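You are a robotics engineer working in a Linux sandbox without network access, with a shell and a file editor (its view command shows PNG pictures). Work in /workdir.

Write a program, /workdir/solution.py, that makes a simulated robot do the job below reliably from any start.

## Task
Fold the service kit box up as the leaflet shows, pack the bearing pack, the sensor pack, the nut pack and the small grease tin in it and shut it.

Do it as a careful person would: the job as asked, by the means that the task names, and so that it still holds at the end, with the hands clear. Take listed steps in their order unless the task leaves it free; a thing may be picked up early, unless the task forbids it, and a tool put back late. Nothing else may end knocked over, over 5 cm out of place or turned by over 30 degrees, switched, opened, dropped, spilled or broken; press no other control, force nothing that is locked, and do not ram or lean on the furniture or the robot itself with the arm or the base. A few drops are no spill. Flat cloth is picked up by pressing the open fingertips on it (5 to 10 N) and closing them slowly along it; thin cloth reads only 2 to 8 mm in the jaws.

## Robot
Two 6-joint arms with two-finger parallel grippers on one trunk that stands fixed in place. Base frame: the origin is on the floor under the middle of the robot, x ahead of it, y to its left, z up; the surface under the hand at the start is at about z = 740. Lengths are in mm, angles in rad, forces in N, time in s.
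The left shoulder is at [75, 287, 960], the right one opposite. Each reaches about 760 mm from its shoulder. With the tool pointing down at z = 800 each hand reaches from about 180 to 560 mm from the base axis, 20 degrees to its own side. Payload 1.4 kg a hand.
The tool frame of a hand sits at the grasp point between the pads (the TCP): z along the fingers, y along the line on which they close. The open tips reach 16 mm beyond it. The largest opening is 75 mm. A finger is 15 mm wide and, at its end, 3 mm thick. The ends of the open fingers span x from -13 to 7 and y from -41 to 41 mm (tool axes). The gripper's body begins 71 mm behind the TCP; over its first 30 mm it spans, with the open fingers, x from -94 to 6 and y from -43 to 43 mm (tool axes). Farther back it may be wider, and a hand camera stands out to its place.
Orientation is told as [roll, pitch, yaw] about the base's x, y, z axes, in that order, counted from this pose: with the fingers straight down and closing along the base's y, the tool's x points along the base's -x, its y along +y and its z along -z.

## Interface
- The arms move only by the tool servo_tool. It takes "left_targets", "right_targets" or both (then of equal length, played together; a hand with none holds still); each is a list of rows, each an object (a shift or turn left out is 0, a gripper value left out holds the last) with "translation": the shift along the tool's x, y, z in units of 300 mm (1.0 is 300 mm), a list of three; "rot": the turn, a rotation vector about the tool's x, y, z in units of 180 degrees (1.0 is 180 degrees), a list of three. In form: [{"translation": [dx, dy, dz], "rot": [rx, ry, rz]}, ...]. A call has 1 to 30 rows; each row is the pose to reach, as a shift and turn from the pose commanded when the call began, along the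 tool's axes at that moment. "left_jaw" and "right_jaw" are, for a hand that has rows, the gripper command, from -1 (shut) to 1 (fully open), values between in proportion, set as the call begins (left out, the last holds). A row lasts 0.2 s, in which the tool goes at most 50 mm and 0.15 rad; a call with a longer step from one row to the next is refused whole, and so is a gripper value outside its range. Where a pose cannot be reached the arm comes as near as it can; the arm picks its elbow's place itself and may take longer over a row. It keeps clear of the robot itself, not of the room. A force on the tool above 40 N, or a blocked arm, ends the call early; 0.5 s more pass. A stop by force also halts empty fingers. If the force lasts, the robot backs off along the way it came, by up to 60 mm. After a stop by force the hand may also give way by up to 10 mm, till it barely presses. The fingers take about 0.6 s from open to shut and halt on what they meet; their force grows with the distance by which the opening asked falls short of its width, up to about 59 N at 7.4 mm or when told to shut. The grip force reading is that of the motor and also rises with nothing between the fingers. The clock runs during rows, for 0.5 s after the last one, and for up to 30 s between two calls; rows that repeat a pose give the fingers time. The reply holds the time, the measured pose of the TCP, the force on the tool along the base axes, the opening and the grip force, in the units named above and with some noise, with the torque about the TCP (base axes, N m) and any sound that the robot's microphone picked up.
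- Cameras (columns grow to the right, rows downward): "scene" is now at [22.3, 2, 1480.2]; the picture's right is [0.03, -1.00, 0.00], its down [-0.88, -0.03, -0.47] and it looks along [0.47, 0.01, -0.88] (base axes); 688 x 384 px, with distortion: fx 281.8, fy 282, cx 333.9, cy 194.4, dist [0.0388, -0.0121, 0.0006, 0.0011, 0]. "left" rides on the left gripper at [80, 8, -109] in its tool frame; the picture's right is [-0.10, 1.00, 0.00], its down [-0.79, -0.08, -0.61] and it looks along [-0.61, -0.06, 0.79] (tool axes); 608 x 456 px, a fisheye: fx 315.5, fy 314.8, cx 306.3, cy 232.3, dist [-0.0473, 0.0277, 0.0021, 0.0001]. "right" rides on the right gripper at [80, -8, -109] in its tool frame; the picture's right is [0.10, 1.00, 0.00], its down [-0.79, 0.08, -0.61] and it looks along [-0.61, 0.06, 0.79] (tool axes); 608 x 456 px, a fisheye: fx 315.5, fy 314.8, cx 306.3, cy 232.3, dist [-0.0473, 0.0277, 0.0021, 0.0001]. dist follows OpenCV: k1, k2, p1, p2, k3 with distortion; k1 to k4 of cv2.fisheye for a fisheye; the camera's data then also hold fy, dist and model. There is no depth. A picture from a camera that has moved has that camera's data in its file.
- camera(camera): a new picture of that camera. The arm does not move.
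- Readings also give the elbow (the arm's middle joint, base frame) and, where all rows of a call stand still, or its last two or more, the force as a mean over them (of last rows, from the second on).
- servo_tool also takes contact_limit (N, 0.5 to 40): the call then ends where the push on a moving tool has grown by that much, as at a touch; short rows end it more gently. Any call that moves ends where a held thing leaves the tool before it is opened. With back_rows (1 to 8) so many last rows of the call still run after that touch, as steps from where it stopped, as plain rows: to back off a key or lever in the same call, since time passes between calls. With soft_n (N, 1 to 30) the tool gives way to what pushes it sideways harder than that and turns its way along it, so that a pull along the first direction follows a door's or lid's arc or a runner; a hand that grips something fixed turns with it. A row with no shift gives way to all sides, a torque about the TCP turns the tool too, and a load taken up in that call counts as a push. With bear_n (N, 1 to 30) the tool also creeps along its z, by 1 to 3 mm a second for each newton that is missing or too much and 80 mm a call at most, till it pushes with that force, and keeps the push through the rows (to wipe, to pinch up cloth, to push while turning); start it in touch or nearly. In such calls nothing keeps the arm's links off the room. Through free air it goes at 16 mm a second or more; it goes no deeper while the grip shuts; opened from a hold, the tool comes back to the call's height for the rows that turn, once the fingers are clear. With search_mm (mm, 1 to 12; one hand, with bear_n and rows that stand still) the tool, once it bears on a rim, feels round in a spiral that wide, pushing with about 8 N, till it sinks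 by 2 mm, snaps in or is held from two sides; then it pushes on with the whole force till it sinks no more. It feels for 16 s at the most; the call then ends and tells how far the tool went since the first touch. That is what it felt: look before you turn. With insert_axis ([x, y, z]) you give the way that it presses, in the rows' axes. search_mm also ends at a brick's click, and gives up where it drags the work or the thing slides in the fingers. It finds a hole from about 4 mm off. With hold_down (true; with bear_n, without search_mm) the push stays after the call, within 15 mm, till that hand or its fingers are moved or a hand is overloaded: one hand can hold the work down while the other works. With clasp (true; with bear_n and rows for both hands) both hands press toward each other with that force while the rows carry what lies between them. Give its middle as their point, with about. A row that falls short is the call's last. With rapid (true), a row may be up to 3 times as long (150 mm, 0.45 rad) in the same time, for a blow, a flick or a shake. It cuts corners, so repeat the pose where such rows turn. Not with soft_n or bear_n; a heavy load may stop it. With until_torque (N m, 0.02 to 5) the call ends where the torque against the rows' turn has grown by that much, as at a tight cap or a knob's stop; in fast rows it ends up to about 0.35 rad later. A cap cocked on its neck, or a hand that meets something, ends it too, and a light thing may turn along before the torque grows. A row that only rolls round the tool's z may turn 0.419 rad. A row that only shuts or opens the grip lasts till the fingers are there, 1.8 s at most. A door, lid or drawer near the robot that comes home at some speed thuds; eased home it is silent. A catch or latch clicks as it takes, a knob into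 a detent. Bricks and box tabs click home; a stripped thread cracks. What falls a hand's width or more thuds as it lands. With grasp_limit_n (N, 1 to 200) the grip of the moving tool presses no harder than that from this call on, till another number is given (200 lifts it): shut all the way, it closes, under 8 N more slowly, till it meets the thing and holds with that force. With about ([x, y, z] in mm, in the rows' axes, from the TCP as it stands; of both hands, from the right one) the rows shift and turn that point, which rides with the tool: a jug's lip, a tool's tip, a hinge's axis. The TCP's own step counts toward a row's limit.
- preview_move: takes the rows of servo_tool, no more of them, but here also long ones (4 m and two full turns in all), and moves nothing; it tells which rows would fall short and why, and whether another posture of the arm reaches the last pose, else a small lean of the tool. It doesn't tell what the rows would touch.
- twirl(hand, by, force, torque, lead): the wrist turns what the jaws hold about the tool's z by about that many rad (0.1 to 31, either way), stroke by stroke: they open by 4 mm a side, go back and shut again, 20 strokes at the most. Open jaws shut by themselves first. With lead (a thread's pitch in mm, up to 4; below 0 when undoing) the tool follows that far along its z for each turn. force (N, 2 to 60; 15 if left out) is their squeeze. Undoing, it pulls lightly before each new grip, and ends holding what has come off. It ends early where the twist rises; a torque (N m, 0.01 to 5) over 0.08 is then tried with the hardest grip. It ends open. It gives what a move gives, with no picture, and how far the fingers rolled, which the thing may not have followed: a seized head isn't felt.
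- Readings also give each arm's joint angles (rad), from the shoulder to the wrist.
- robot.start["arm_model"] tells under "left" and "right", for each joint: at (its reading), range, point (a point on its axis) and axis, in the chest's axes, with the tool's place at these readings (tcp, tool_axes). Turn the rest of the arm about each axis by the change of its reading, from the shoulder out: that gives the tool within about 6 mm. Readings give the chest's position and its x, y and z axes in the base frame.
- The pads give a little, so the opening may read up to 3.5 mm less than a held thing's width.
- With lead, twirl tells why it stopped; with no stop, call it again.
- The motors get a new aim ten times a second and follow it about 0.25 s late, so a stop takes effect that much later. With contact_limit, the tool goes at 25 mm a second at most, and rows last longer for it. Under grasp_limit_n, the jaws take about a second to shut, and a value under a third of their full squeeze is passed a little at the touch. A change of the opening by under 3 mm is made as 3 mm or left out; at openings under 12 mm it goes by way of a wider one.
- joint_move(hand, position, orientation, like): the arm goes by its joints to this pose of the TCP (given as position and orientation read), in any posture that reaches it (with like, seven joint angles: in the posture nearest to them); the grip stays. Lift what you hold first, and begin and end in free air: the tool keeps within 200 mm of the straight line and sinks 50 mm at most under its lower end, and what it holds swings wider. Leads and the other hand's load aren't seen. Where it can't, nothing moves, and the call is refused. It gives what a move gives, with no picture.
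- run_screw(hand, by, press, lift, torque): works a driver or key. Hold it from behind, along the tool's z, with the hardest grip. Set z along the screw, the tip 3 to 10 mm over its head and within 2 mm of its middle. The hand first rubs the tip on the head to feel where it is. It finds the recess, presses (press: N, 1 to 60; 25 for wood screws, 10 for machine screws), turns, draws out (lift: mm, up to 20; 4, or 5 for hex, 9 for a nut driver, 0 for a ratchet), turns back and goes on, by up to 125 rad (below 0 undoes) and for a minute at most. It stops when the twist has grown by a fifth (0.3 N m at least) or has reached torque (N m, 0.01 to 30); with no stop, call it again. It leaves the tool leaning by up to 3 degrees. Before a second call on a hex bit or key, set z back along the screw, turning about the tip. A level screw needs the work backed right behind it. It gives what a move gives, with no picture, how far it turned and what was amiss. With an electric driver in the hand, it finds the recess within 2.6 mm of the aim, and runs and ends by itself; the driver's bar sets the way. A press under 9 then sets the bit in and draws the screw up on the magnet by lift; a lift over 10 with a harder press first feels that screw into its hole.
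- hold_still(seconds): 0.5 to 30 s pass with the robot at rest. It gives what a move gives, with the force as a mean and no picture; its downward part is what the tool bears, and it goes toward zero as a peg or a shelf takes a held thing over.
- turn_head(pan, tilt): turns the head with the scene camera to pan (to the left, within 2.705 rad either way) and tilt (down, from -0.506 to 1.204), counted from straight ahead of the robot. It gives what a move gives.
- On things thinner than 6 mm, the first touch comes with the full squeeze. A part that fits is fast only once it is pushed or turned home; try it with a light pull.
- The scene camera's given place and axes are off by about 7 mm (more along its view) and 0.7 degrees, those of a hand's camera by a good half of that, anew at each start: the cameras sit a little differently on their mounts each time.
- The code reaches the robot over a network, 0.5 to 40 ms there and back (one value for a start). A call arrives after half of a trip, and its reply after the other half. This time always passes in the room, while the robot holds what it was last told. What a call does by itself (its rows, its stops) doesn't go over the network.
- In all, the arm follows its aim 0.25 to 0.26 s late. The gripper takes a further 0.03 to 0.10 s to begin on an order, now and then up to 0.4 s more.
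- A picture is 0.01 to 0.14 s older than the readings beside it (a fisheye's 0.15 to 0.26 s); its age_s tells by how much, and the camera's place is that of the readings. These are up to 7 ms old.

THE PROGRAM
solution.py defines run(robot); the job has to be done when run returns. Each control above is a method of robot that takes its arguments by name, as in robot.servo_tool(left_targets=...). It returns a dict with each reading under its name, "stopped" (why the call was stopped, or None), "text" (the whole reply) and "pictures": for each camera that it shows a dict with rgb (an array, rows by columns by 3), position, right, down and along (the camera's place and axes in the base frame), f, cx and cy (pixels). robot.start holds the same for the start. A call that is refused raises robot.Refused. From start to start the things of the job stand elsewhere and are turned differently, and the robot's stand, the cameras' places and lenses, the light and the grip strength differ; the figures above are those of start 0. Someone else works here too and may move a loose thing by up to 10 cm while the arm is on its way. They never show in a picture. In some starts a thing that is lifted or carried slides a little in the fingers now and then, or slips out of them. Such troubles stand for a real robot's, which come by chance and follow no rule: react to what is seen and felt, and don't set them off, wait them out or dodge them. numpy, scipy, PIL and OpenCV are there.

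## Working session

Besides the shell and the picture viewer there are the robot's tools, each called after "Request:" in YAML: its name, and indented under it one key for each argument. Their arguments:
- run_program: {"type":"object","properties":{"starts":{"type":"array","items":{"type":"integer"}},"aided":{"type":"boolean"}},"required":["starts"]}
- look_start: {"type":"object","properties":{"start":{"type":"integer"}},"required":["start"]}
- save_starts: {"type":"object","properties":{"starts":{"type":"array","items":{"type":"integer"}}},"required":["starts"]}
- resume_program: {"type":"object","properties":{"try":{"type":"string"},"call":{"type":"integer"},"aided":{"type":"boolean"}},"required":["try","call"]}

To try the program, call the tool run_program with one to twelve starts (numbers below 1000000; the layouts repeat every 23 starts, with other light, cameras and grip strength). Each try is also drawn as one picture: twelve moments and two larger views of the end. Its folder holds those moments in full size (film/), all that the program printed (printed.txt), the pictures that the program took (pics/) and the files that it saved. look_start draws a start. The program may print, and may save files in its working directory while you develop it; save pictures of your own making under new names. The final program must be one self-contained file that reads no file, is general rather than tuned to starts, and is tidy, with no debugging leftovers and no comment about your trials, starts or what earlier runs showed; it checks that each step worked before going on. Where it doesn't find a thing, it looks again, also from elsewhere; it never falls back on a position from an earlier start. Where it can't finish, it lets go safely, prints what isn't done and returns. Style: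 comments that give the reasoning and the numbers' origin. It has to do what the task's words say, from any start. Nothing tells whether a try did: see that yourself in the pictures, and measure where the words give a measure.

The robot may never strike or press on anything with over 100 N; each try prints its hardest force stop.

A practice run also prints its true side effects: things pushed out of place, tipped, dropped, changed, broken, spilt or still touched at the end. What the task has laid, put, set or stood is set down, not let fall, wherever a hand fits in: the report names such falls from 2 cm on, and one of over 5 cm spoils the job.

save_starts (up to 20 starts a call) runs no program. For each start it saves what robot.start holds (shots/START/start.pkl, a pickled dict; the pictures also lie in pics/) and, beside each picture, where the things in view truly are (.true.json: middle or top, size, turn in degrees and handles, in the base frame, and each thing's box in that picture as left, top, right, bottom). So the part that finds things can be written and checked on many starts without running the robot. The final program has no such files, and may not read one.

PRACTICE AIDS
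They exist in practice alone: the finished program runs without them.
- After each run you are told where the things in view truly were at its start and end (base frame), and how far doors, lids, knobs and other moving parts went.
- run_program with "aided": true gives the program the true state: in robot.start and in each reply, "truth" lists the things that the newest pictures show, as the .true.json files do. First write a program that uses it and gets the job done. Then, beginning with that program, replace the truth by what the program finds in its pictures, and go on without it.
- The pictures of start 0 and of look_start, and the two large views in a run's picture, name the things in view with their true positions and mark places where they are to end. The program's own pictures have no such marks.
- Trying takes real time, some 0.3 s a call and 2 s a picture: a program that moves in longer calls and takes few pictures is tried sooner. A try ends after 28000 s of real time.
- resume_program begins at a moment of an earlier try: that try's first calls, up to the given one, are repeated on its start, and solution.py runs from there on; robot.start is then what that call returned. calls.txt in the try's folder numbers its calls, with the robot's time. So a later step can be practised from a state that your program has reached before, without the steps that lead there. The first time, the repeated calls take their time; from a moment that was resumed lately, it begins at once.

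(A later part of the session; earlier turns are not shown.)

```bash
cd /workdir && wc -l src/*.py && cat src/f_fold.py
```

```text
   281 src/a_geom.py
   117 src/b_box.py
   175 src/c_arms.py
   265 src/d_space.py
   116 src/e1_picture.py
   216 src/e2_belief.py
    97 src/e3_things.py
   214 src/e4_eyes.py
   117 src/f2_carry.py
   544 src/f_fold.py
   388 src/g_job.py
  2530 total


# ---------------------------------------------------------------- the ways to fold

TORQUE = 1.25                      # N mm that a mm of crease resists with while it is being folded
SET = 0.58                         # the share of a fold that stays once it has been held for some seconds

# The creases' angles once the inner wall's tabs have clicked into the floor.
LOCKED = {"front": (90, 0), "top": (79, 0), "inner": (101, 0), **{name + end: (90, 0) for name in ("side", "front ear") for end in "+-"}}

# Where a hand may hold the blank down: panel, cost (the nearer to the floor the better), place in the flat blank.
FLOOR_SPOTS = [("floor", 0, (x, y)) for y in (-35, 35) for x in (0, -50, 50)]
HOLDING_SPOTS = FLOOR_SPOTS + [(name, cost, (x, y)) for name, cost, y in (("front", 2, -102), ("back", 2, 102), ("inner", 6, -158), ("lid", 6, 170))
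                               for x in (0, -50, 50)]
LID_SPOTS = [("lid", cost, (x, y)) for cost, y in ((0, 190), (3, 160)) for x in (0, -40, 40)]


def crease_length(name):
    panel = PANELS[name]
    p = apply(inverse(panel.crease), np.column_stack([panel.outline, np.zeros(len(panel.outline))]))
    return np.ptp(p[p[:, 0] < 0.5, 1])


def across(elevation, sign, lean=0):
    """In a crease's frame: fingers that point at the crease from this elevation and close across it."""
    return axes((-cos(elevation), 0, -sin(elevation)), (0, sign, 0)) @ ry(np.radians(lean))


def against(key, way, box, names, opening=0):
    """Shift a key along `way` to where its fingers just touch these panels, coming from that way."""
    balls = place_balls(key.pose, hand_balls("left", opening)[:2 * len(FINGER)])
    shift = 60.0
    for _ in range(12):
        gap = box.gaps(balls + np.append(way * shift, 0))[among(names)].min()
        shift -= gap
        if gap < 0.3 or shift < -10:
            break
    return key.shifted(way * shift)


def flank_slope(R, outward):
    """By how many degrees the flank of the shut fingers that faces against `outward` looks upward."""
    near, far = (turn(frame(R=R), [(x, y, z) for x in (6, back) for y in (-thick, thick)]) for z, thick, back in ((16, 3, -6), (0, 5.3, -18)))
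    run = (far @ outward).min() - (near @ outward).min()
    return np.degrees(np.arctan2(run, 16 * -R[2, 2]))


def polar(radius, angle):
    """A vector in a crease's frame."""
    return np.array([radius * cos(angle), 0, radius * sin(angle)])


def stages(start, end, step):
    return np.linspace(start, end, int(abs(end - start) / step) + 2)


def push(box, name, along, R, effort=1.0, finger=0.0):
    """Fingers that push a panel round a level crease: by its edge while it is low, later on its face."""
    C, family = box.crease(name, along), [name] if name.startswith("side") else with_children(name)
    ahead = [other for other in family if other in (name, "inner") or box.angles[other] < 50]
    corners = apply(inverse(C), np.vstack([box.corners(other) for other in ahead])) * (1, 0, 1)
    edge = turn(C, corners[np.linalg.norm(corners, axis=1).argmax()])
    span, out = np.linalg.norm(edge), unit(edge)
    normal, level = np.cross(C[:3, 1], out), np.cross(C[:3, 1], UP)
    rise = np.degrees(np.arctan2(out[2], out @ level)) % 360
    # A wing is so short that the fingers would jam on its edge if they were led deeper than they first touch it.
    overlap, steep = (9, 75) if name.startswith("wing") else (17, 60)
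    face = np.clip((rise - steep) / 30, 0, 1)
    radius = span - face * np.clip(0.3 * span, 17, 45)
    tip = C[:3, 3] + radius * out + (1 - face) * overlap * R[:, 2]
    # A fingertip that drags on the table would wedge: it keeps 7 mm above it, if the edge is high enough.
    tip[2] = max(tip[2], TABLE + np.clip(C[2, 3] + edge[2] - TABLE - 9, 3.5, 7))
    key = against(key_at(np.eye(4), tip, R, (0, finger, TIP)), level if rise < 90 else normal, box, family, 2 * abs(finger))
    # Friction lifts the edge only while the fingers also push toward the crease.
    slant = np.clip(rise + flank_slope(R, level) + 15, 28, 90)
    lift = TORQUE * crease_length(name) / ((radius + span) / 2)          # the fingers slide inward only half as far as they are led
    # Panels with a second crease would buckle there under the full push.
    inward = {"front": 3, "back": 1.5}.get(name, 6)
    force = -effort * lift * normal - (1 - face) * max(lift * cos(slant) / sin(slant), inward * cos(rise)) * out
    # Once the panel lags by some 6 degrees, the next steps' force would only jam the fingers on its edge.
    return Step(key.pushing(force), 2 * abs(finger), box, with_children(name) + ["table"], speed=25 if span < 120 else 45,
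                steer=-normal if effort else None, slack=span * sin(6))


def push_plan(box, name, top, along, R, finger=0.0):
    start = box.angles[name]
    steps = [push(box.but({name: angle}), name, along, R, float(angle > start), finger) for angle in stages(start, top, 10 if name.startswith("wing") else 15)]
    beside = Step(steps[0].key.shifted(17 * box.crease(name)[:3, 0]), steps[0].opening, box, ["table"], exact=True)
    touch = Step(steps[0].key.pushing((0, 0, 0)), steps[0].opening, box, steps[0].touching, speed=25)
    return [drawn_out(beside, 50), beside, touch] + steps


class Work:
    """An operation on the box.

    Its options are pairs of a cost and the arguments of one way to plan it. `places` are where the box may be
    put for it, the best first: y and yaw (degrees) at which the arms' reach and joint limits allow it.
    """
    spots, locked = HOLDING_SPOTS, False

    def __init__(self, name, places=()):
        self.name, self.places = name, places

    def __str__(self):
        return f"{type(self).__name__.lower()} of the {self.name}"

    def holds(self, eyes, box, steps, hand):
        """The options of the hand that holds the box down meanwhile, and the steps that it has to leave room for."""
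        boxes = [step.box for step in steps[::max(len(steps) // 3, 1)] + steps[-1:]]
        return [(cost + extra, (spot, R, boxes)) for name, extra, spot in self.spots
                if all(later.lies_flat(name) for later in boxes) and on_map(eyes.from_edge, apply(box.base, [(*spot, 0)]))[0] > 20
                for cost, R in leanings(np.eye(4), (0.5, SIGN[hand], 0), 30)], steps[::2] + steps[-1:]

    def hold_plan(self, box, spot, R, boxes):
        """Shut fingertips pressing on a panel that lies on the table."""
        key = key_at(box.base, (*spot, CARD + 1), box.base[:3, :3].T @ R, force=(0, 0, -20))
        flat = [name for name in PANELS if boxes[0].lies_flat(name)] + ["table"]
        return ([Step(key.shifted(-65 * R[:, 2]), 0, box)] + [Step(key.shifted(z * UP), 0, box, flat) for z in (6, 2, -2)] +
                [Step(key.pushing((0, 0, -10)), 0, box, flat, weighs=True)] + [Step(key, 0, later, flat) for later in boxes])

    def act(self, space, hand, steps):
        return space.perform(hand, steps)


class Pinch(Work):
    """Lift a panel that lies flat: one fingertip presses beside its crease, the other pinches its edge."""
    spots = None

    def length(self):
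        return PANELS[self.name].length + (PANELS["inner"].length if self.name == "top" else 0)

    def options(self, eyes, box):
        reach, options = crease_length(self.name) / 2 - 30, []
        for along in (0, -reach, reach):
            crease, edge, beyond = on_map(eyes.from_edge, apply(box.crease(self.name, along), [(x, 0, 0) for x in (-5, self.length(), self.length() + 12)]))
            # The outer fingertip must not catch on the table's edge: it stands on the table, or the card overhangs.
            risk = 6 * max(12 - max(beyond, -edge), 0)
            options += [(abs(along) / 30 + risk + abs(lean) + (38 - top) * 1.5, (along, sign, lean, top)) for sign in (1, -1)
                        for lean in (0, -15, 15, -30, 30) for top in (38, 33, 28, 23) if crease > 10]
        return options

    def plan(self, box, along, sign, lean, top):
        name = self.name
        C, start = box.crease(name, along), box.angles[name] + (box.angles["inner"] if name == "top" else 0)
        corner = -6 * np.sign(lean)
        lead = max(start, 0) + 4.5           # by this the panel is ahead of the line between the fingertips
        span = self.length() * cos(lead)
        weight = 26 if start < 8 else 20
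        touching = ["table", PANELS[name].parent] + with_children(name)

        def step(z, tilt, opening, press=0, inward=0.0, **manner):
            inward *= np.clip((35 - tilt) / 20, 0, 1) * (1 if start < 8 else 0.6)
            key = key_at(C, (-5, 0, z), across(90 + tilt, sign, lean), (corner, -sign * opening / 2, TIP), (-inward * press, 0, -press))
            return Step(key, opening, box.but({name: tilt + lead}), touching, **manner)

        wide = span + 14
        steps = [step(40, -4.5, wide), step(17, -4.5, wide, exact=True), step(7, -4.5, wide), step(0, -4.5, wide, 1, speed=12),
                 step(0, -4.5, wide, 14, speed=12, weighs=True), step(0, -4.5, wide, weight, speed=12),
                 step(0, -4.5, wide, weight, 0.31, speed=12), step(0, -4.5, span + 2, weight, 0.31, grip=11)]
        steps += [step(0, tilt, span + 1, weight, 0.31, grip=11, spin=5) for tilt in np.linspace(-4.5, top, 4)[1:]]
        steps[-1].hold = 8
        steps += [Step(steps[-1].key.pushing((0, 0, -press)), 75, steps[-1].box, touching) for press in (10, 0)]
        return steps + [drawn_out(steps[-1], 50, box)]

    def outcome(self, box):
        return {"inner" if self.name == "top" else self.name: (15, 10)}


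class Sweep(Work):
    """Push a panel whose edge is off the table so far past its place that it stays there when it springs back."""
    TOPS = {"side": 150, "front": 90, "wing": 152}

    def __init__(self, name, places=()):
        super().__init__(name, places)
        # Held beyond the floor, the box would fold at the crease opposite the wall.
        kind = name.rstrip("+-")
        self.top, self.spots = self.TOPS[kind], {"side": HOLDING_SPOTS, "front": FLOOR_SPOTS, "wing": LID_SPOTS}[kind]

    def options(self, eyes, box):
        reach = crease_length(self.name) / 2 - 25
        outward = box.crease(self.name)[:3, 0]
        return [(cost + abs(along) / 30 + max(-flank_slope(R, outward), 0), (along, R))
                for along in (0, -reach, reach) for cost, R in leanings(np.eye(4), -outward, 15)]

    def plan(self, box, along, R):
        steps = push_plan(box, self.name, self.top, along, R)
        steps[-1].hold = 10
        # The way back ends where the panel no longer follows.
        steps += [Step(step.key.pushing((0, 0, 0)), 0, step.box, step.touching) for step in steps[-2:2:-1]
                  if step.box.angles[self.name] > SET * self.top - 15]
        return steps + [drawn_out(steps[-1], 55)]

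    def outcome(self, box):
        if self.name == "front":
            return {"front": (42, 15), "inner": (30, 15)}
        # The hand that holds the lid down reaches over the back ears, and may have brushed them.
        ears = {ear: (box.angles[ear], 12) for ear in ("back ear+", "back ear-") if self.spots is LID_SPOTS}
        return {self.name: (SET * self.top, 25), **ears}


class Twist(Work):
    """Fingers that reach down along an ear's upright crease, hold the ear by its faces and turn it in."""

    def options(self, eyes, box):
        return [(abs(lean) / 2 + 2 * (150 - top) + i, (top, sign, lean, upright))
                for sign in (1, -1) for lean in (0, -12, 12, -24, 24) for top in (150, 142, 134) for i, upright in enumerate((89, 80))]

    def plan(self, box, top, sign, lean, upright):
        name, side = self.name, PANELS[self.name].parent
        start, held = box.angles[name], box.but({side: upright})
        down, radius = -np.sign(box.crease(name)[2, 1]), PANELS[name].length - (9 if sign > 0 else 16)

        def step(shape, angle, opening, **manner):
            R = held.crease(name, fold=angle)[:3, :3] @ axes((0, down, 0), (sign, 0, 0)) @ ry(np.radians(lean))
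            key = key_at(np.eye(4), apply(shape.crease(name, fold=angle), (radius, down * 4, 0)), R)
            return Step(key, opening, shape.but({name: angle}), [name], **manner)

        wide = 30 + abs(upright - box.angles[side]) / 2
        steps = [step(box, start, wide), step(held, start, wide)] + [step(held, angle, 3, grip=40) for angle in stages(start, top, 25)]
        steps[-1].hold = 12
        rest = min(SET * top, 90)
        steps += [step(held, rest, 3, grip=40), step(box, rest, 3, grip=40), step(box, rest, 24)]
        return [drawn_out(steps[0], 45)] + steps + [drawn_out(steps[-1], 45)]

    def outcome(self, box):
        return {self.name: (84, 25)}


class Roll(Work):
    """Open fingers astride the front wall: the leading one rolls the inner wall over, the other backs the front."""

    def options(self, eyes, box):
        return [(abs(along - 40) / 2, (along, sign)) for along in (40, 30, 50, 58) for sign in (1, -1)]

    def plan(self, box, along, sign):
        start, top, inner = (box.angles[name] for name in ("front", "top", "inner"))
        C, family = box.crease("front", sign * along), with_children("front")
        touching, wide = family + ["front ear+", "front ear-"], 52

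        def on_wall(front, top, over):
            """The spot on the inner wall that the leading fingertip keeps to."""
            return (polar(PANELS["front"].length, front) + polar(PANELS["top"].length, front + top) + polar(34, front + over) +
                    polar(CARD / 2, front + over - 90))

        def step(front, top, over, force, tilt=36, opening=wide):
            key = key_at(C, on_wall(front, top, over), across(90 - tilt, sign), (0, -sign * opening / 2, TIP), force)
            return Step(key, opening, box.but({"front": front, "top": top, "inner": over - top}), touching, speed=25)

        steps = []
        for angle in np.linspace(start, 90, 3):
            steps.append(step(angle, top, top + inner, polar(2.2 * (angle - start) / (90 - start + 1), angle + 90)))
            steps[-1].key = against(steps[-1].key, C[:3, 0], steps[-1].box, family, wide).pushing(steps[-1].key.force)
        steps = [Step(steps[0].key.shifted(turn(C, shift)), wide, box) for shift in ((30, 0, 40), (10, 0, 0))] + steps
        steps += [step(90, 12, over, polar(3.5, 180 + over)) for over in np.linspace(top + inner, 90, 4)[1:]]
        backing = np.array([CARD / 2, 0, 22])
        for top, over, press, squeeze in ((12, 100, 12, 0), (15, 120, 16, 4), (25, 140, 14, 7), (45, 160, 12, 8), (60, 180, 12, 9)):
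            line = on_wall(90, top, over) - backing
            tilt = np.clip(np.degrees(np.arctan2(line[2], -line[0])) - (over - 100) / 10, -5, 36)
            steps.append(step(90, top, over, (0, 0, -press), tilt, np.linalg.norm(line)))
< truncated lines 273-308 >
...d's hinge might fold instead."""
    # The pull tips the tray unless it is held down well away from its front.
    spots = [("floor", cost, (x, y)) for cost, y in ((0, 25), (4, -10)) for x in (0, -45)]

    def options(self, eyes, box):
        return [(70 - top + (slip - 15) / 4 + inward / 3, (top, slip, inward)) for top, slip, inward in product((70, 60, 50), (15, 35), (0, 18))]

    def plan(self, box, top, slip, inward):
        start, wing = box.angles["back"], "wing+"          # the far wing leaves the other hand more room

        def step(angle, opening, pull=0, **manner):
            share = (angle - start) / (top - start)
            shape = box.but({"back": angle, wing: box.angles[wing] + share * inward})
            # The card may swivel between the pads; 51 degrees is as far as the camera lets the fingers lean over the lid.
            R = across(0, 1, slip * (1 - share) - 51)
            key = key_at(shape.crease(wing, -12, shape.angles[wing]), (30, 0, 0), R, (-3, 0, TIP - 10))
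            # Drawn away from its hinge as well, the lid stays in line with the wall.
            return Step(key.pushing(turn(shape.crease("lid"), (pull / 3, 0, pull))), opening, shape, [wing], **manner)

        steps = [step(start, 30, exact=True), step(start, 3, grip=30)] + [step(angle, 3, 4, grip=30, spin=15) for angle in stages(start, top, 15)[1:]]
        steps[-1].exact, steps[-1].hold = True, 12
        steps += [step(angle, 3, grip=30, spin=15) for angle in stages(top, SET * top, 15)[1:]] + [step(SET * top, 26)]
        return [drawn_out(steps[0], 50)] + steps + [drawn_out(steps[-1], 55)]

    def outcome(self, box):
        return {"back": (28, 15), "lid": (box.angles["lid"], 12)}


class Bend(Work):
    """Fingers that hold the flap by its faces and turn it; the lid leans back as far as the wrist needs."""

    def options(self, eyes, box):
        return [((118 - top) * 2 + (50 - low) / 4 + abs(lean) / 3 + abs(along - 30) / 10, (top, low, along * sign, sign, lean))
                for top in (118, 110) for low in (45, 30, 15, 2) for along in (30, 0, 50) for sign in (1, -1) for lean in (0, -15, 15, -30)]

    def plan(self, box, top, low, along, sign, lean):
        back, start = box.angles["back"], box.angles["flap"]

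        def step(share, angle, opening, **manner):
            shape = box.but({"back": back + share * min(low - back, 0), "flap": angle})
            key = key_at(shape.crease("flap", along, angle), (14, 0, 0), across(0, sign, lean))
            return Step(key, opening, shape, ["flap", "lid"], **manner)

        steps = [step(0, start, 30)] + [step(share, start + share * (top - start), 3, grip=45) for share in np.linspace(0, 1, 6)]
        steps[-1].hold = 12
        steps += [step(0.6, SET * top, 3, grip=45), step(0.6, SET * top, 26)]
        return [drawn_out(steps[0], 50)] + steps + [drawn_out(steps[-1], 50)]

    def outcome(self, box):
        return {"back": (box.angles["back"] - 7, 6), "flap": (67, 15)}


def way_to(box, goal, share=1.0):
    """The box on its way to a place. It turns with its long lid on the robot's side, away from the leaflet."""
    start, end = (np.array([*T[:2, 3], (np.arctan2(T[1, 0], T[0, 0]) + np.pi / 2) % (2 * np.pi) - np.pi / 2]) for T in (box.base, goal))
    count = int(share * np.linalg.norm((end - start) * (1, 1, 200)) / 40) + 2
    return [box.but(base=on_table(*place)) for place in np.linspace(start, start + share * (end - start), count)]


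class Drag(Work):
    """Fingers that take a standing wall by its faces and slide the box to a place, or a part of the way."""
    spots = None

    def __init__(self, goal):
        super().__init__("box")
        self.goal = goal

    def options(self, eyes, box):
        return [(60 * (1 - share) + abs(lean) / 3 + abs(along) / 15, (name, along, sign, lean, share))
                for name in SIDES if box.angles[name] > 55 for along in (0, -40, 40) for sign in (1, -1)
                for lean in (0, -15, 15, -30, 30) for share in (1, 0.6, 0.3)]

    def plan(self, box, name, along, sign, lean, share):
        # Leant inward a little, a loose wall keeps the floor on the table.
        angle = box.angles[name]
        held = np.clip(90, angle, angle + 5)

        def step(shape, angle, opening, lift=0, **manner):
            key = key_at(shape.crease(name, along, angle), (PANELS[name].length - 22, 0, 0), across(0, sign, lean))
            return Step(key.shifted(lift * UP), opening, shape, [name], **manner)

        way = way_to(box, self.goal, share)
        steps = [step(box, angle, 34), step(box, angle, 3, grip=25)] + [step(shape, held, 3, 2, grip=25, spin=20) for shape in way]
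        steps += [step(way[-1], angle, 3, grip=25, spin=20, exact=True), step(way[-1], angle, 26)]
        return [drawn_out(steps[0], 50)] + steps + [drawn_out(steps[-1], 50)]

    def outcome(self, box):
        return {}


class Slide(Drag):
    """Shut fingertips that trail on the table push the flat blank, by its rim, one stroke toward a place."""
    STROKE = 35
    # Spots on the rim: panel, place in the flat blank, and the way into the card.
    RIM = [(name, (s * x, y, 0), (-s, 0, 0)) for end, s in (("+", 1), ("-", -1))
           for name, x, y in (("side" + end, 143, -40), ("side" + end, 143, 50), ("wing" + end, 130, 215), ("inner", 88, -160), ("flap", 76, 292))]
    RIM += [("inner", (0, -183, 0), (0, 1, 0)), ("flap", (-50, 313, 0), (0, -1, 0)), ("flap", (50, 313, 0), (0, -1, 0))]

    def pushed(self, box, spot, way):
        """The blank after a stroke: it slides and turns as if all its friction acted 140 mm from its middle."""
        lever = np.cross(UP, spot - MIDDLE) / 140
        shift = np.linalg.solve(np.eye(3) + np.outer(lever, lever), self.STROKE * way)
        return box.but(base=box.base @ frame(MIDDLE + shift, rz(lever @ shift / 140)) @ frame(-MIDDLE))

    def options(self, eyes, box):
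        options = []
        for name, spot, way in self.RIM:
            spot, way = np.array(spot, float), np.array(way, float)
            shapes = box, self.pushed(box, spot, way)
            # Up to 0.35 rad, its turn matters little.
            before, after = (shift + 200 * max(angle - 0.35, 0) for shift, angle in (separation(shape.base, self.goal) for shape in shapes))
            if (after < before - 6 and box.lies_flat(name) and eyes.spares_leaflet(shapes)
                    and on_map(eyes.from_edge, apply(box.base, [spot - 16 * way, spot + self.STROKE * way])).min() > 12):
                options += [(self.STROKE + after - before + cost, (spot, way, R)) for cost, R in leanings(np.eye(4), -way, 15)
                            if R[:, 2] @ way < 0.01 and R[2, 2] < -0.8 and flank_slope(R, -way) > -28]
        return options

    def plan(self, box, spot, way, R):
        later, touching = self.pushed(box, spot, way), ["table"] + [name for name in PANELS if box.lies_flat(name)]

        def step(far, height, force=(0, 0, 0), **manner):
            return Step(key_at(box.base, spot + far * way + height * UP, R, force=force), 0, later if far > 0 else box, touching, **manner)

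        # The fingertips' flank is 4 mm from their middle. Their rubber drags with as much as presses on it.
        steps = [step(-16, 50), step(-16, 12, exact=True), step(-16, 0, -4 * UP, speed=15)]
        steps += [step(far, 0, 1.8 * way - 3 * UP, speed=15, steer=turn(box.base, way)) for far in stages(-14, self.STROKE - 4, 10)]
        return steps + [step(self.STROKE - 14, 0), step(self.STROKE - 14, 50)]

    def act(self, space, hand, steps):
        if not space.perform(hand, steps[:3]):
            return False
        # The touch tells the table's height, so that the fingertips can go on lightly.
        rise = -space.arms.lag(hand)[2]
        for step in steps[3:]:
            step.key = step.key.shifted(rise * UP).pushing(step.key.force)
        return space.perform(hand, steps[3:])


class Shut(Work):
    """Open fingers: the leading one pushes the lid over, and the other comes to stand behind the back wall."""
    LATE = 8                       # so many of its last steps come after the other hand has left the front wall
    tucked = False

    def options(self, eyes, box):
        return [(abs(lean) / 3, (sign, lean)) for sign in (1, -1) for lean in (0, -12, 12, -24, 24)]

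    def plan(self, box, sign, lean):
        upright, half, corner = box.but({"back": 90}), 35, -6 * np.sign(lean)
        # The rear fingertip comes to stay 2 mm behind the wall and 18 mm under the hinge.
        C, behind = box.crease("back"), apply(upright.crease("lid"), (-18, 0, -CARD / 2 - 2))

        def tilted(tilt):
            return C[:3, :3] @ across(90 - tilt, sign, lean)

        def step(angle, tilt=None, press=0.0):
            shape = upright.but({"lid": angle, "flap": box.angles["flap"] if angle < 66 else 100})
            lid = shape.crease("lid", fold=angle)
            point, radius = (corner, -sign * half, TIP), 55
            if tilt is None:
                rear = apply(inverse(lid), behind)
                radius = rear[0] + np.sqrt(4 * half ** 2 - (rear[2] + CARD / 2) ** 2)
                tilt = 90 - angle + np.degrees(np.arcsin((rear[2] + CARD / 2) / (2 * half)))
            key = key_at(np.eye(4), apply(lid, (radius, 0, -CARD / 2)), tilted(tilt), point, press * lid[:3, 2])
            return Step(key, 2 * half, shape, ["lid", "back"], speed=35, exact=not press)

        def astride(back):
            share = (back - box.angles["back"]) / (91 - box.angles["back"])
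            shape = box.but({"back": back, "lid": box.angles["lid"] + 9 * share})
            lid = shape.crease("lid", fold=shape.angles["lid"])
            key = key_at(np.eye(4), apply(lid, (14, 0, -CARD / 2)), tilted(54), (corner, -sign * 14, TIP), 4.5 * share * unit(lid[:3, 2] - C[:3, 0]))
            return Step(key, 28, shape, ["back", "lid"], speed=25)

        if box.angles["lid"] < 45:
            steps = push_plan(box, "back", 90, 0, tilted(32), -sign * half)
            steps += [push(upright.but({"lid": max(box.angles["lid"], 15)}), "lid", 0, tilted(32), 1.0, -sign * half), step(30, 32), step(45, 36)]
        else:
            # A lid that has sprung open again keeps most of its fold, and would shut too early under such a push. So
            # the fingers push astride its hinge; they must not slide there, or their friction lifts the box.
            steps = [astride(back) for back in stages(box.angles["back"], 90, 12)]
            beside = Step(steps[0].key.shifted(17 * C[:3, 0]), 28, box, exact=True)
            steps = [drawn_out(beside, 50), beside] + steps
            for opening, force in ((28, 5), (50, 5), (70, 3)):
                key = key_at(np.eye(4), behind + 3 * UP, tilted(54), (corner, sign * opening / 2, TIP), -force * C[:3, 0])
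                steps.append(Step(key, opening, upright, ["back", "lid"], speed=25))
        steps += [step(58), step(69), step(73), step(77), step(83), step(90), step(90, press=8), step(90)]
        return steps + [drawn_out(steps[-1], 100)]

    def holds(self, eyes, box, steps, hand):
        steps = steps[:-self.LATE][-3:]
        return [(abs(lean) / 2 + abs(along) / 10 + abs(elevation - 42), (along, sign, lean, elevation, [step.box for step in steps[1:]]))
                for along in (0, -30, 30) for sign in (1, -1) for lean in (0, -15, 15) for elevation in (42, 35)], steps

    def hold_plan(self, box, along, sign, lean, elevation, boxes):
        """Slightly open fingers astride the front wall's upper edge: one presses on its top, one backs its face."""
        C, touching, half = box.crease("front", along), with_children("front"), 5
        key = key_at(C, (2 - 2 * half * sin(elevation), 0, 53), across(elevation, sign, lean), (-6 * np.sign(lean), -sign * half, TIP))
        beside, above = (Step(key.shifted(turn(C, shift)), 2 * half, box, touching, speed=25) for shift in ((10, 0, 4), (0, 0, 3)))
        return [drawn_out(beside, 45), beside, above] + [Step(key.pushing((0, 0, -12)), 2 * half, later, touching, speed=25) for later in boxes]

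    def tuck_plan(self, box, along, sign, lean):
        """Shut fingertips on the flap's face draw the lid down, and bend the flap in before it meets the front wall."""
        back, start = box.angles["back"], box.angles["flap"]
        high = 180 - back - box.angles["lid"]

        def step(slope, angle, dip, radius=30):
            shape = box.but({"back": 89, "lid": 91 - slope, "flap": angle}) if angle > start else box
            F = shape.crease("flap", along, angle)
            R = box.crease("front")[:3, :3] @ across(dip, sign, lean)
            key = against(key_at(np.eye(4), apply(F, (radius, 0, 0)), R), -F[:3, 2], shape, ["flap"])
            return Step(key, 0, shape, ["flap", "lid"] + with_children("front"), speed=20, exact=True)

        steps = [step(high, start, 42), step(high, 85, 38), step(high, 104, 34), step(21, 104, 34), step(17, 104, 34), step(13, 102, 34, 27)]
        away = Step(steps[-1].key.shifted(turn(box.base, (0, -22, 6))), 0, steps[-1].box, ["flap"])
        return [drawn_out(steps[0], 50), drawn_out(steps[0], 10)] + steps + [away, drawn_out(away, 50)]

    def act(self, space, hand, steps):
        arms, eyes, other = space.arms, space.eyes, OTHER[hand]
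        early, late = steps[:-self.LATE], steps[-self.LATE:]
        if not space.perform(hand, early):
            return False
        space.withdraw(other)
        eyes.expect({"back": (90, 2), "lid": (59, 4), "flap": (eyes.box.angles["flap"], 4)})
        space.confirm(other, steps[0].box.base)
        options = [(abs(lean) / 2 + abs(along) / 10, (along, sign, lean)) for along in (0, -20, 20) for sign in (1, -1) for lean in (0, -15, 15)]
        choice = space.choose(other, options, partial(self.tuck_plan, eyes.box), space.swept(hand, early[-1:] + late[:3]))
        if choice is None:
            raise Trouble("the flap cannot be reached")
        tuck = space.approach(other, self.tuck_plan, choice[1])
        space.perform(other, tuck[:5])
        for lid, finger in zip(late[:3], tuck[5:8]):
            arms.move(20, **{hand: lid.key, other: finger.key})
            arms.settle(hand)
            arms.settle(other)
            eyes.note("in", other)  # DEV
        space.perform(hand, late[3:4])
        space.perform(other, tuck[-2:])
        eyes.expect({"back": (88, 2), "lid": (85, 4), "flap": (90, 20)})
        eyes.glance(other)
        space.withdraw(other, 40)
        space.confirm(other, steps[0].box.base)
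        # Outside the wall the flap would have sprung back to under 70 degrees.
        self.tucked = eyes.box.angles["flap"] > 73
        if not self.tucked:
            raise Trouble("the flap has missed the box")
        return space.perform(hand, late[4:])

    def outcome(self, box):
        if not self.tucked:
            return {"back": (54, 15), "lid": (50, 20), "flap": (68, 10)}
        return {"back": (88, 3), "lid": (92, 12), "flap": (88, 3)}
```

```bash
cd /workdir && cat src/g_job.py
```

```text
# ---------------------------------------------------------------- the job

# Where the box may be put for a work: y and yaw (degrees), the best first. Worked out from the arms' reach and
# joint limits, so that one place serves as many works in a row as can be.
FAR_SIDE = [(70, 26), (120, 25), (60, 35), (160, 20), (0, 20), (160, 35)]
FRONT = [(55, -12), (45, -22), (20, -10), (20, -22), (65, -24), (0, 0), (60, -34), (-20, -10)]
FAR_WING = [(30, 20), (0, 28), (60, 28), (0, 10), (30, 38)]
NEAR_WING = [(20, -10), (0, 0), (0, -20), (40, 10)]
BACK = [(30, 10), (90, 15), (110, 5)]
LID = [(30, 10), (30, 20), (0, 0), (80, 0), (30, -15)]
PACKING = [(-40, -10), (0, 0), (-80, -10), (80, 10), (140, 10)]
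ELSEWHERE = [(y, yaw) for yaw in (0, 15, -15, 32, -32) for y in (0, 70, -50, 140)]
ENOUGH = 5                         # the merit from which a work is done where the box lies


class Job:
    def __init__(self, robot):
        self.robot, self.eyes = robot, Eyes(robot)
        self.arms = self.eyes.arms
        self.space = Space(self.arms, self.eyes)
        self.surveyed, self.locked, self.attempts = False, False, Counter()

    def count(self, what, most):
        self.attempts[what] += 1
        if self.attempts[what] > most:
            raise Defeat(f"the {what} has not worked")

    def clear_view(self):
        for hand in HANDS:
            self.space.park(hand)

    def find_blank(self):
        self.clear_view()
        for pan, tilt in ((0.12, 1.1), (0.4, 1.0), (-0.3, 1.0), (0.1, 0.8)):
            self.arms.take(self.robot.turn_head(pan=pan, tilt=tilt))
            if self.eyes.survey():
                break
        else:
            raise Defeat("the flat box is not to be seen")
        # Two views from each hand teach the filter most of that arm's errors.
        for hand in HANDS:
            for wanted in ((0.4, 0, -1), (-0.3, 0.5 * SIGN[hand], -1)):
                if self.space.view(hand, self.eyes.box.base[:3, 3], wanted):
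                    self.eyes.glance(hand)
            self.space.park(hand)
        self.eyes.map_table(self.eyes.glance("scene"))
        self.surveyed = True

    def find_item(self, item):
        """Look for an item with the head, and then with the hands: where it was, and all over the table."""
        eyes, last, item.pose = self.eyes, item.pose, None
        self.clear_view()
        if eyes.find_items(eyes.glance("scene"), [item]):
            return
        spots = [last[:3, 3]] if last is not None else []
        spots += [eyes.box.base[:3, 3]] * self.locked + [(x, y, TABLE) for y in (-120, -330, 100, 330) for x in (380, 600)]
        for spot in spots:
            hand = "right" if spot[1] < 50 else "left"
            if self.space.view(hand, np.array(spot), (0.3, 0, -1)) and eyes.find_items(eyes.glance(hand), [item]):
                return
        raise Defeat(f"the {item.name} is not to be found")

    def inspect(self, *cameras):
        """Look at the box till its place and the angles of the creases last worked on are clear."""
        eyes = self.eyes
        for camera in cameras:
            eyes.glance(camera)
        if eyes.doubts or eyes.lost:
            eyes.glance("scene")
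        for turn_number in range(4):
            if eyes.lost:
                self.clear_view()
                eyes.glance("scene")
            if not eyes.doubts and not eyes.lost:
                return
            C = eyes.box.crease(next(iter(eyes.doubts), "front"))
            hand = OTHER[cameras[-1]] if turn_number % 2 else cameras[-1]
            way = C[:3, 1] * np.sign(C[:3, 1] @ (C[:3, 3] - shoulder(hand))) * (1, 1, 0)
            if self.space.view(hand, C[:3, 3], (way if turn_number < 2 else -0.3 * way) - UP):
                eyes.glance(hand)
        eyes.doubts.clear()

    def assign(self, work, box, at_least=-np.inf):
        """How a work is best done: merit, hand, its arguments, and those of the other hand's hold; None if it cannot be."""
        space, plan = self.space, partial(work.plan, box)
        # A work that has failed is tried in another of the good ways.
        spread = 12 * (self.attempts[str(work)] > 0 and not isinstance(work, Drag))
        options = dict.fromkeys(HANDS, [(cost + space.chance.uniform(0, spread), arguments) for cost, arguments in work.options(self.eyes, box)])
        choices = {hand: space.choose(hand, options[hand], plan, None, at_least) for hand in HANDS}
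        for _ in range(8):
            hand = max(HANDS, key=lambda hand: choices[hand][2] if choices[hand] else -np.inf)
            if choices[hand] is None:
                break
            steps, arguments, merit = choices[hand]
            if work.spots is None:
                return merit, hand, arguments, None
            holds, meanwhile = work.holds(self.eyes, box, steps, OTHER[hand])
            hold = space.choose(OTHER[hand], holds, partial(work.hold_plan, box), space.swept(hand, meanwhile))
            if hold is not None:
                return merit, hand, arguments, hold[1]
            options[hand] = [option for option in options[hand] if option[1] is not arguments]
            choices[hand] = space.choose(hand, options[hand], plan, None, at_least)
        return None

    def carry_out(self, work, merit, hand, arguments, hold):
        space, eyes, other = self.space, self.eyes, OTHER[hand]
        print(f"== {work}: {hand} {merit:.0f}", [(a if isinstance(a, str) else round(a)) if np.isscalar(a) else (a[:, 2] if a.ndim > 1 else a).round(1).tolist() for a in arguments], hold and hold[0], f"call {self.robot.n}")  # DEV
        self.count(str(work), 24 if isinstance(work, Drag) else 12)
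        before, begun = eyes.box, False
        try:
            if hold is None:
                space.make_room(hand, work.plan(before, *arguments))
            else:
                space.make_room(other, work.hold_plan(before, *hold))
                space.perform(other, space.approach(other, work.hold_plan, hold))
            steps, begun = space.approach(hand, work.plan, arguments), True
            if not work.act(space, hand, steps):
                raise Trouble("the hand was stopped")
        except Trouble as trouble:
            print(f"{work}: {trouble}")
            space.withdraw(hand)
        if hold is not None:
            space.withdraw(other, 80)          # from the floor to well above the walls
        if begun:
            eyes.expect(work.outcome(before), steps[-1].box.base if isinstance(work, Drag) else None)
        self.locked = self.locked or work.locked
        self.inspect(*((hand,) if hold is None else (other, hand)))
        for item in eyes.items.values():
            if item.packed:
                item.pose = eyes.box.base @ inverse(before.base) @ item.pose

    def place_for(self, good_places, judge, merit=-np.inf):
        """A place for the box at which `judge` finds a way of more than this merit; None if there is none."""
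        eyes, best, tried, patience = self.eyes, None, set(), time.process_time() + 300
        # The arms are cramped nearer than x = 405: the box goes there only to keep off the leaflet.
        for places, nearest in product((good_places, ELSEWHERE), (405, 370, 335)):
            for y, yaw in places:
                x = eyes.inside_edge(nearest, y, 100)
                if merit < 2 * ENOUGH and (x, y, yaw) not in tried and time.process_time() < patience:
                    tried.add((x, y, yaw))
                    goal = on_table(x, y, np.radians(yaw))
                    with eyes.without(*eyes.items.values()):
                        choice = eyes.spares_leaflet(way_to(eyes.box, goal)) and judge(eyes.box.but(base=goal), merit)
                    if choice:
                        merit, best = choice[0], goal
        return best

    def move_box(self, goal):
        eyes = self.eyes
        taken = np.any([footprint(box) for box in way_to(eyes.box, goal)], 0)
        if not self.locked:
            # The flat front's corners, 203 mm from the floor's middle, will swing about all the places in FRONT.
            taken |= np.hypot(MAP[..., 0] - goal[0, 3], np.minimum(MAP[..., 1] - FRONT[0][0], 0)) < 203
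        room = distance_to(taken) - 20
        for item in eyes.items.values():
            if item.pose is None:
                self.find_item(item)
        for item in sorted(eyes.items.values(), key=lambda item: item.pose[1, 3]):
            while not item.packed and on_map(room, apply(item.pose, item.rim(0))).min() < -8:
                self.put_aside(item, room)
        for _ in range(4):
            drag = Drag(goal)
            choice = self.assign(drag, eyes.box)
            if choice is None:
                raise Defeat("the box cannot be moved to where the arms reach it")
            self.carry_out(drag, *choice)
            shift, angle = separation(goal, eyes.box.base)
            if shift < 12 and angle < 0.08:
                return

    def advance(self, works):
        """Do the one of these works that suits best as the box lies, or else move the box for the first."""
        box, placing = self.eyes.box, f"placing for the {works[0]}"
        choices = [(self.assign(work, box), work) for work in works]
        choice, work = max(choices, key=lambda entry: entry[0][0] if entry[0] else -np.inf)
        merit = choice[0] if choice else -np.inf
        if max(box.angles[side] for side in SIDES) < 55:
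            # As yet there is no wall to drag it by. Its near side is best reached well inside the table's edge.
            if merit < 4 * self.attempts[str(work)] and self.attempts[placing] < 8:
                slide = Slide(on_table(self.eyes.inside_edge(420, 160, 205), 160, 0 if box.base[0, 0] > 0 else np.pi))
                stroke = self.assign(slide, box)
                if stroke is not None:
                    self.attempts[placing] += 1
                    return self.carry_out(slide, *stroke)
        elif merit < ENOUGH and self.attempts[placing] < 4:
            place = self.place_for(works[0].places, partial(self.assign, works[0]), merit + ENOUGH)
            if place is not None:
                self.attempts[placing] += 1
                return self.move_box(place)
        if choice is None:
            raise Defeat(f"the arms have no way to do the {works[0]}")
        self.carry_out(work, *choice)

    def folds_left(self):
        """The works that may come next, by the leaflet's steps and the angles that the creases have kept."""
        angle = self.eyes.box.angles

        def upright(name, least, places):
            # At 17 degrees an edge is well enough off the table for a finger to push it; 12 may do.
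            if angle[name] < (17 if self.attempts[str(Pinch(name))] < 2 else 12):
                return [Pinch(name, places)]
            return [] if angle[name] >= least else [Sweep(name, places)]

        def ear(name, places):
            return [Twist(name, places)] * int(angle[name] < 70)

        def wing(name, places):
            # A wing that leans out by 12 degrees lands on its side wall; most come to within 5.
            return upright(name, 85 if self.attempts[str(Sweep(name))] < 3 else 81, places)

        if not self.locked:
            # The ears of a side that leans out by 15 degrees stand so high that the inner wall jams on them.
            sides = [work for end in "+-" if max(angle["front ear" + end], angle["back ear" + end]) < 30
                     for work in upright("side" + end, 77, FAR_SIDE)]
            # The inner wall's edge is got off the table before the front ears stand in the gripper's way.
            edge = [Pinch("top", FAR_SIDE)] * int(angle["front"] + angle["top"] + angle["inner"] < 15)
            ears = ear("back ear+", FAR_SIDE) + (edge or ear("front ear-", FAR_SIDE) + ear("front ear+", FRONT)) + ear("back ear-", FRONT)
            return sides or ears or [Roll("inner wall", FRONT) if angle["front"] > 27 else Sweep("front", FRONT)]
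        if angle["flap"] > 55:
            return []
        if angle["back"] > 13:
            return [Bend("flap", LID)]
        # The wings and the flap can only be got off the table while the lid still lies on it.
        edges = wing("wing-", NEAR_WING) + upright("flap", 13, LID) + wing("wing+", FAR_WING)
        return edges or ear("back ear+", FAR_SIDE) + ear("back ear-", FRONT) or [Lift("back", BACK)]

    def choose_carry(self, item, pose, goals, box, merit=-np.inf):
        """The best way to move an item from a pose to one of the goals: merit, hand, grasp and goal; None if none has this merit."""
        space, best = self.space, None
        with self.eyes.without(item):
            picks = [(space.ease(hand, pick_plan(box, pose, *grasp)), cost, hand, grasp) for hand in HANDS for cost, grasp in grasps(item)]
            tried = Counter()
            for ease, cost, hand, grasp in sorted((pick for pick in picks if pick[0] is not None), key=lambda pick: pick[1] - pick[0]):
                # Grasps of the same lean and width lead to the same poses at the goals: two of each kind are enough.
                kind = hand, round(grasp[0].pose[2, 0], 2), grasp[1]
                tried[kind] += 1
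                if ease - cost > merit and tried[kind] <= 2:
                    put = space.choose(hand, [(extra + cost, (goal,)) for extra, goal in goals], partial(put_plan, box, pose, *grasp), None, merit)
                    if put is not None:
                        merit = min(put[2], ease - cost)
                        best = merit, hand, grasp, put[1][0]
        return best

    def sight(self, item, hand, steps):
        """Go to where these steps begin and look at an item from there; True if it still lies about where it did."""
        before = item.pose
        self.space.make_room(hand, steps)
        self.space.travel(hand, steps[0].key.pose, 75)
        self.follow(item, hand)
        item.pose = item.turned_like(before)
        shift, angle = separation(before, item.pose)
        return shift < 25 and angle < 0.35 and np.allclose(self.arms.key[hand].pose, steps[0].key.pose, atol=5)

    def follow(self, item, hand):
        if not self.eyes.find_items(self.eyes.glance(hand), [item], 150):
            self.find_item(item)

    def carry(self, item, goals):
        """Try to take an item to the best of these places; False if none is within reach as it lies."""
        space, eyes, arms = self.space, self.eyes, self.arms
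        choice = self.choose_carry(item, item.pose, goals, eyes.box)
        if choice is None:
            return False
        self.count(f"carrying of the {item.name}", 10)
        _, hand, grasp, goal = choice
        print(f"== carry {item.name}: {hand} z {grasp[0].pose[:3, 2].round(2)} {item.pose[:2, 3]} -> {goal[:3, 3]} call {self.robot.n}")  # DEV
        planned_for = eyes.box.base
        try:
            if not self.sight(item, hand, pick_plan(eyes.box, item.pose, *grasp) + put_plan(eyes.box, item.pose, *grasp, goal)):
                return True
            arms.carrying = space.perform(hand, pick_plan(eyes.box, item.pose, *grasp))
            eyes.note("grasp", hand)  # DEV
            if not arms.carrying or abs(arms.opening(hand) - grasp[1]) > 7 or not space.perform(hand, put_plan(eyes.box, item.pose, *grasp, goal)[:-LOWERING]):
                raise Trouble("it is not held")
            if goal[2, 3] > TABLE and space.finds_box(hand, planned_for):
                goal = eyes.box.base @ inverse(planned_for) @ goal
            elif goal[2, 3] > TABLE:
                # The box has been moved meanwhile: the item goes back, at its present height, to where it lay.
                arms.move(**{hand: Key(raised(item.pose @ grasp[0].pose, OVER_WALLS))})
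                goal = item.pose
            if not space.perform(hand, put_plan(eyes.box, item.pose, *grasp, goal)[-LOWERING:]):
                raise Trouble("it is not set down")
            item.pose = goal
        except Trouble as trouble:
            print(f"{item.name}: {trouble}")
            space.withdraw(hand, 90)
        arms.carrying = False
        self.follow(item, hand)
        return True

    def rake(self, item):
        """Draw an item nearer that lies too far away to be grasped."""
        space, eyes = self.space, self.eyes
        self.count(f"fetching of the {item.name}", 14)
        options = {hand: rakes(item, eyes, hand) for hand in HANDS}
        plan = partial(rake_plan, eyes.box, item.pose)
        with eyes.without(item):
            choices = [(space.choose(hand, options[hand], plan), hand) for hand in HANDS]
        choice, hand = max(choices, key=lambda entry: entry[0][2] if entry[0] else -np.inf)
        if choice is None:
            raise Defeat(f"the {item.name} is out of reach")
        print(f"== rake {item.name}: {hand} {choice[2]:.0f} {choice[1][0].T[[0, 2]].round(2).tolist()} {item.pose[:2, 3]} by {choice[1][1]} over {choice[1][3]} call {self.robot.n}")  # DEV
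        if self.sight(item, hand, choice[0]):
            space.perform(hand, rake_plan(eyes.box, item.pose, *choice[1]))
            self.follow(item, hand)

    def put_aside(self, item, room):
        if not self.carry(item, spare_places(item, self.eyes, room)):
            self.rake(item)

    def pack(self, item):
        eyes, pose = self.eyes, item.pose
        if pose is None:
            return self.find_item(item)
        goals = slots(item, eyes, self.attempts[item.name] >= 2)
        if self.carry(item, goals):
            return

        def judge(box, merit):
            return self.choose_carry(item, pose, [(cost, box.base @ inverse(eyes.box.base) @ goal) for cost, goal in goals], box, merit)

        # A grasp that reaches beyond 560 mm is too slanted for the box, and the item is brought nearer. Else the box is.
        near = min(np.linalg.norm((pose[:3, 3] - shoulder(hand))[:2]) for hand in HANDS) < 560
        self.attempts[item.name] += near
        place = self.place_for(PACKING, judge) if near and self.attempts[item.name] < 5 else None
        if place is None:
            return self.put_aside(item, distance_to(footprint(eyes.box)) - 40)
        self.move_box(place)

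    def is_shut(self):
        angle = self.eyes.box.angles
        # Only its flap, jammed inside the front wall, keeps the lid down: without that it springs back by 60 degrees.
        return angle["back"] > 80 and angle["back"] + angle["lid"] > 174

    def next_step(self):
        """Do the next thing that the scene calls for; False when there is none left."""
        loose = [self.eyes.items[name] for name in SLOTS if not self.eyes.items[name].packed]
        if not self.surveyed:
            self.find_blank()
        elif self.eyes.lost:
            self.count("finding of the box", 6)
            self.inspect(HANDS[self.attempts["finding of the box"] % 2])
        elif self.is_shut() and not loose:
            self.clear_view()
            return False
        elif self.folds_left():
            self.advance(self.folds_left())
        elif loose:
            self.pack(loose[0])
        else:
            self.advance([Shut("lid", LID)])
        return True

    def let_go(self):
        for hand in HANDS:
            with suppress(Trouble):
                self.space.withdraw(hand)
        self.arms.carrying = False

    def undone(self):
        tasks = ["folding the box"] * (not self.locked or bool(self.folds_left()))
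        tasks += [f"packing the {name}" for name, item in self.eyes.items.items() if not item.packed]
        return tasks + ["shutting the lid"] * (not self.is_shut())

    def run(self):
        while True:
            try:
                if not self.next_step():
                    return
            except Trouble as trouble:
                # Trouble between two works, on an arm's way: both hands back off before the next try.
                print(trouble)
                self.count("moving of the arms", 15)
                self.let_go()


def run(robot):
    job = Job(robot)
    try:
        job.run()
        print("The box is folded, packed and shut.")
    except Defeat as defeat:
        job.let_go()
        with suppress(Trouble):
            job.clear_view()
        print(f"Stopped, as {defeat}. Not done: {', '.join(job.undone()) or 'parking the arms'}.")
```

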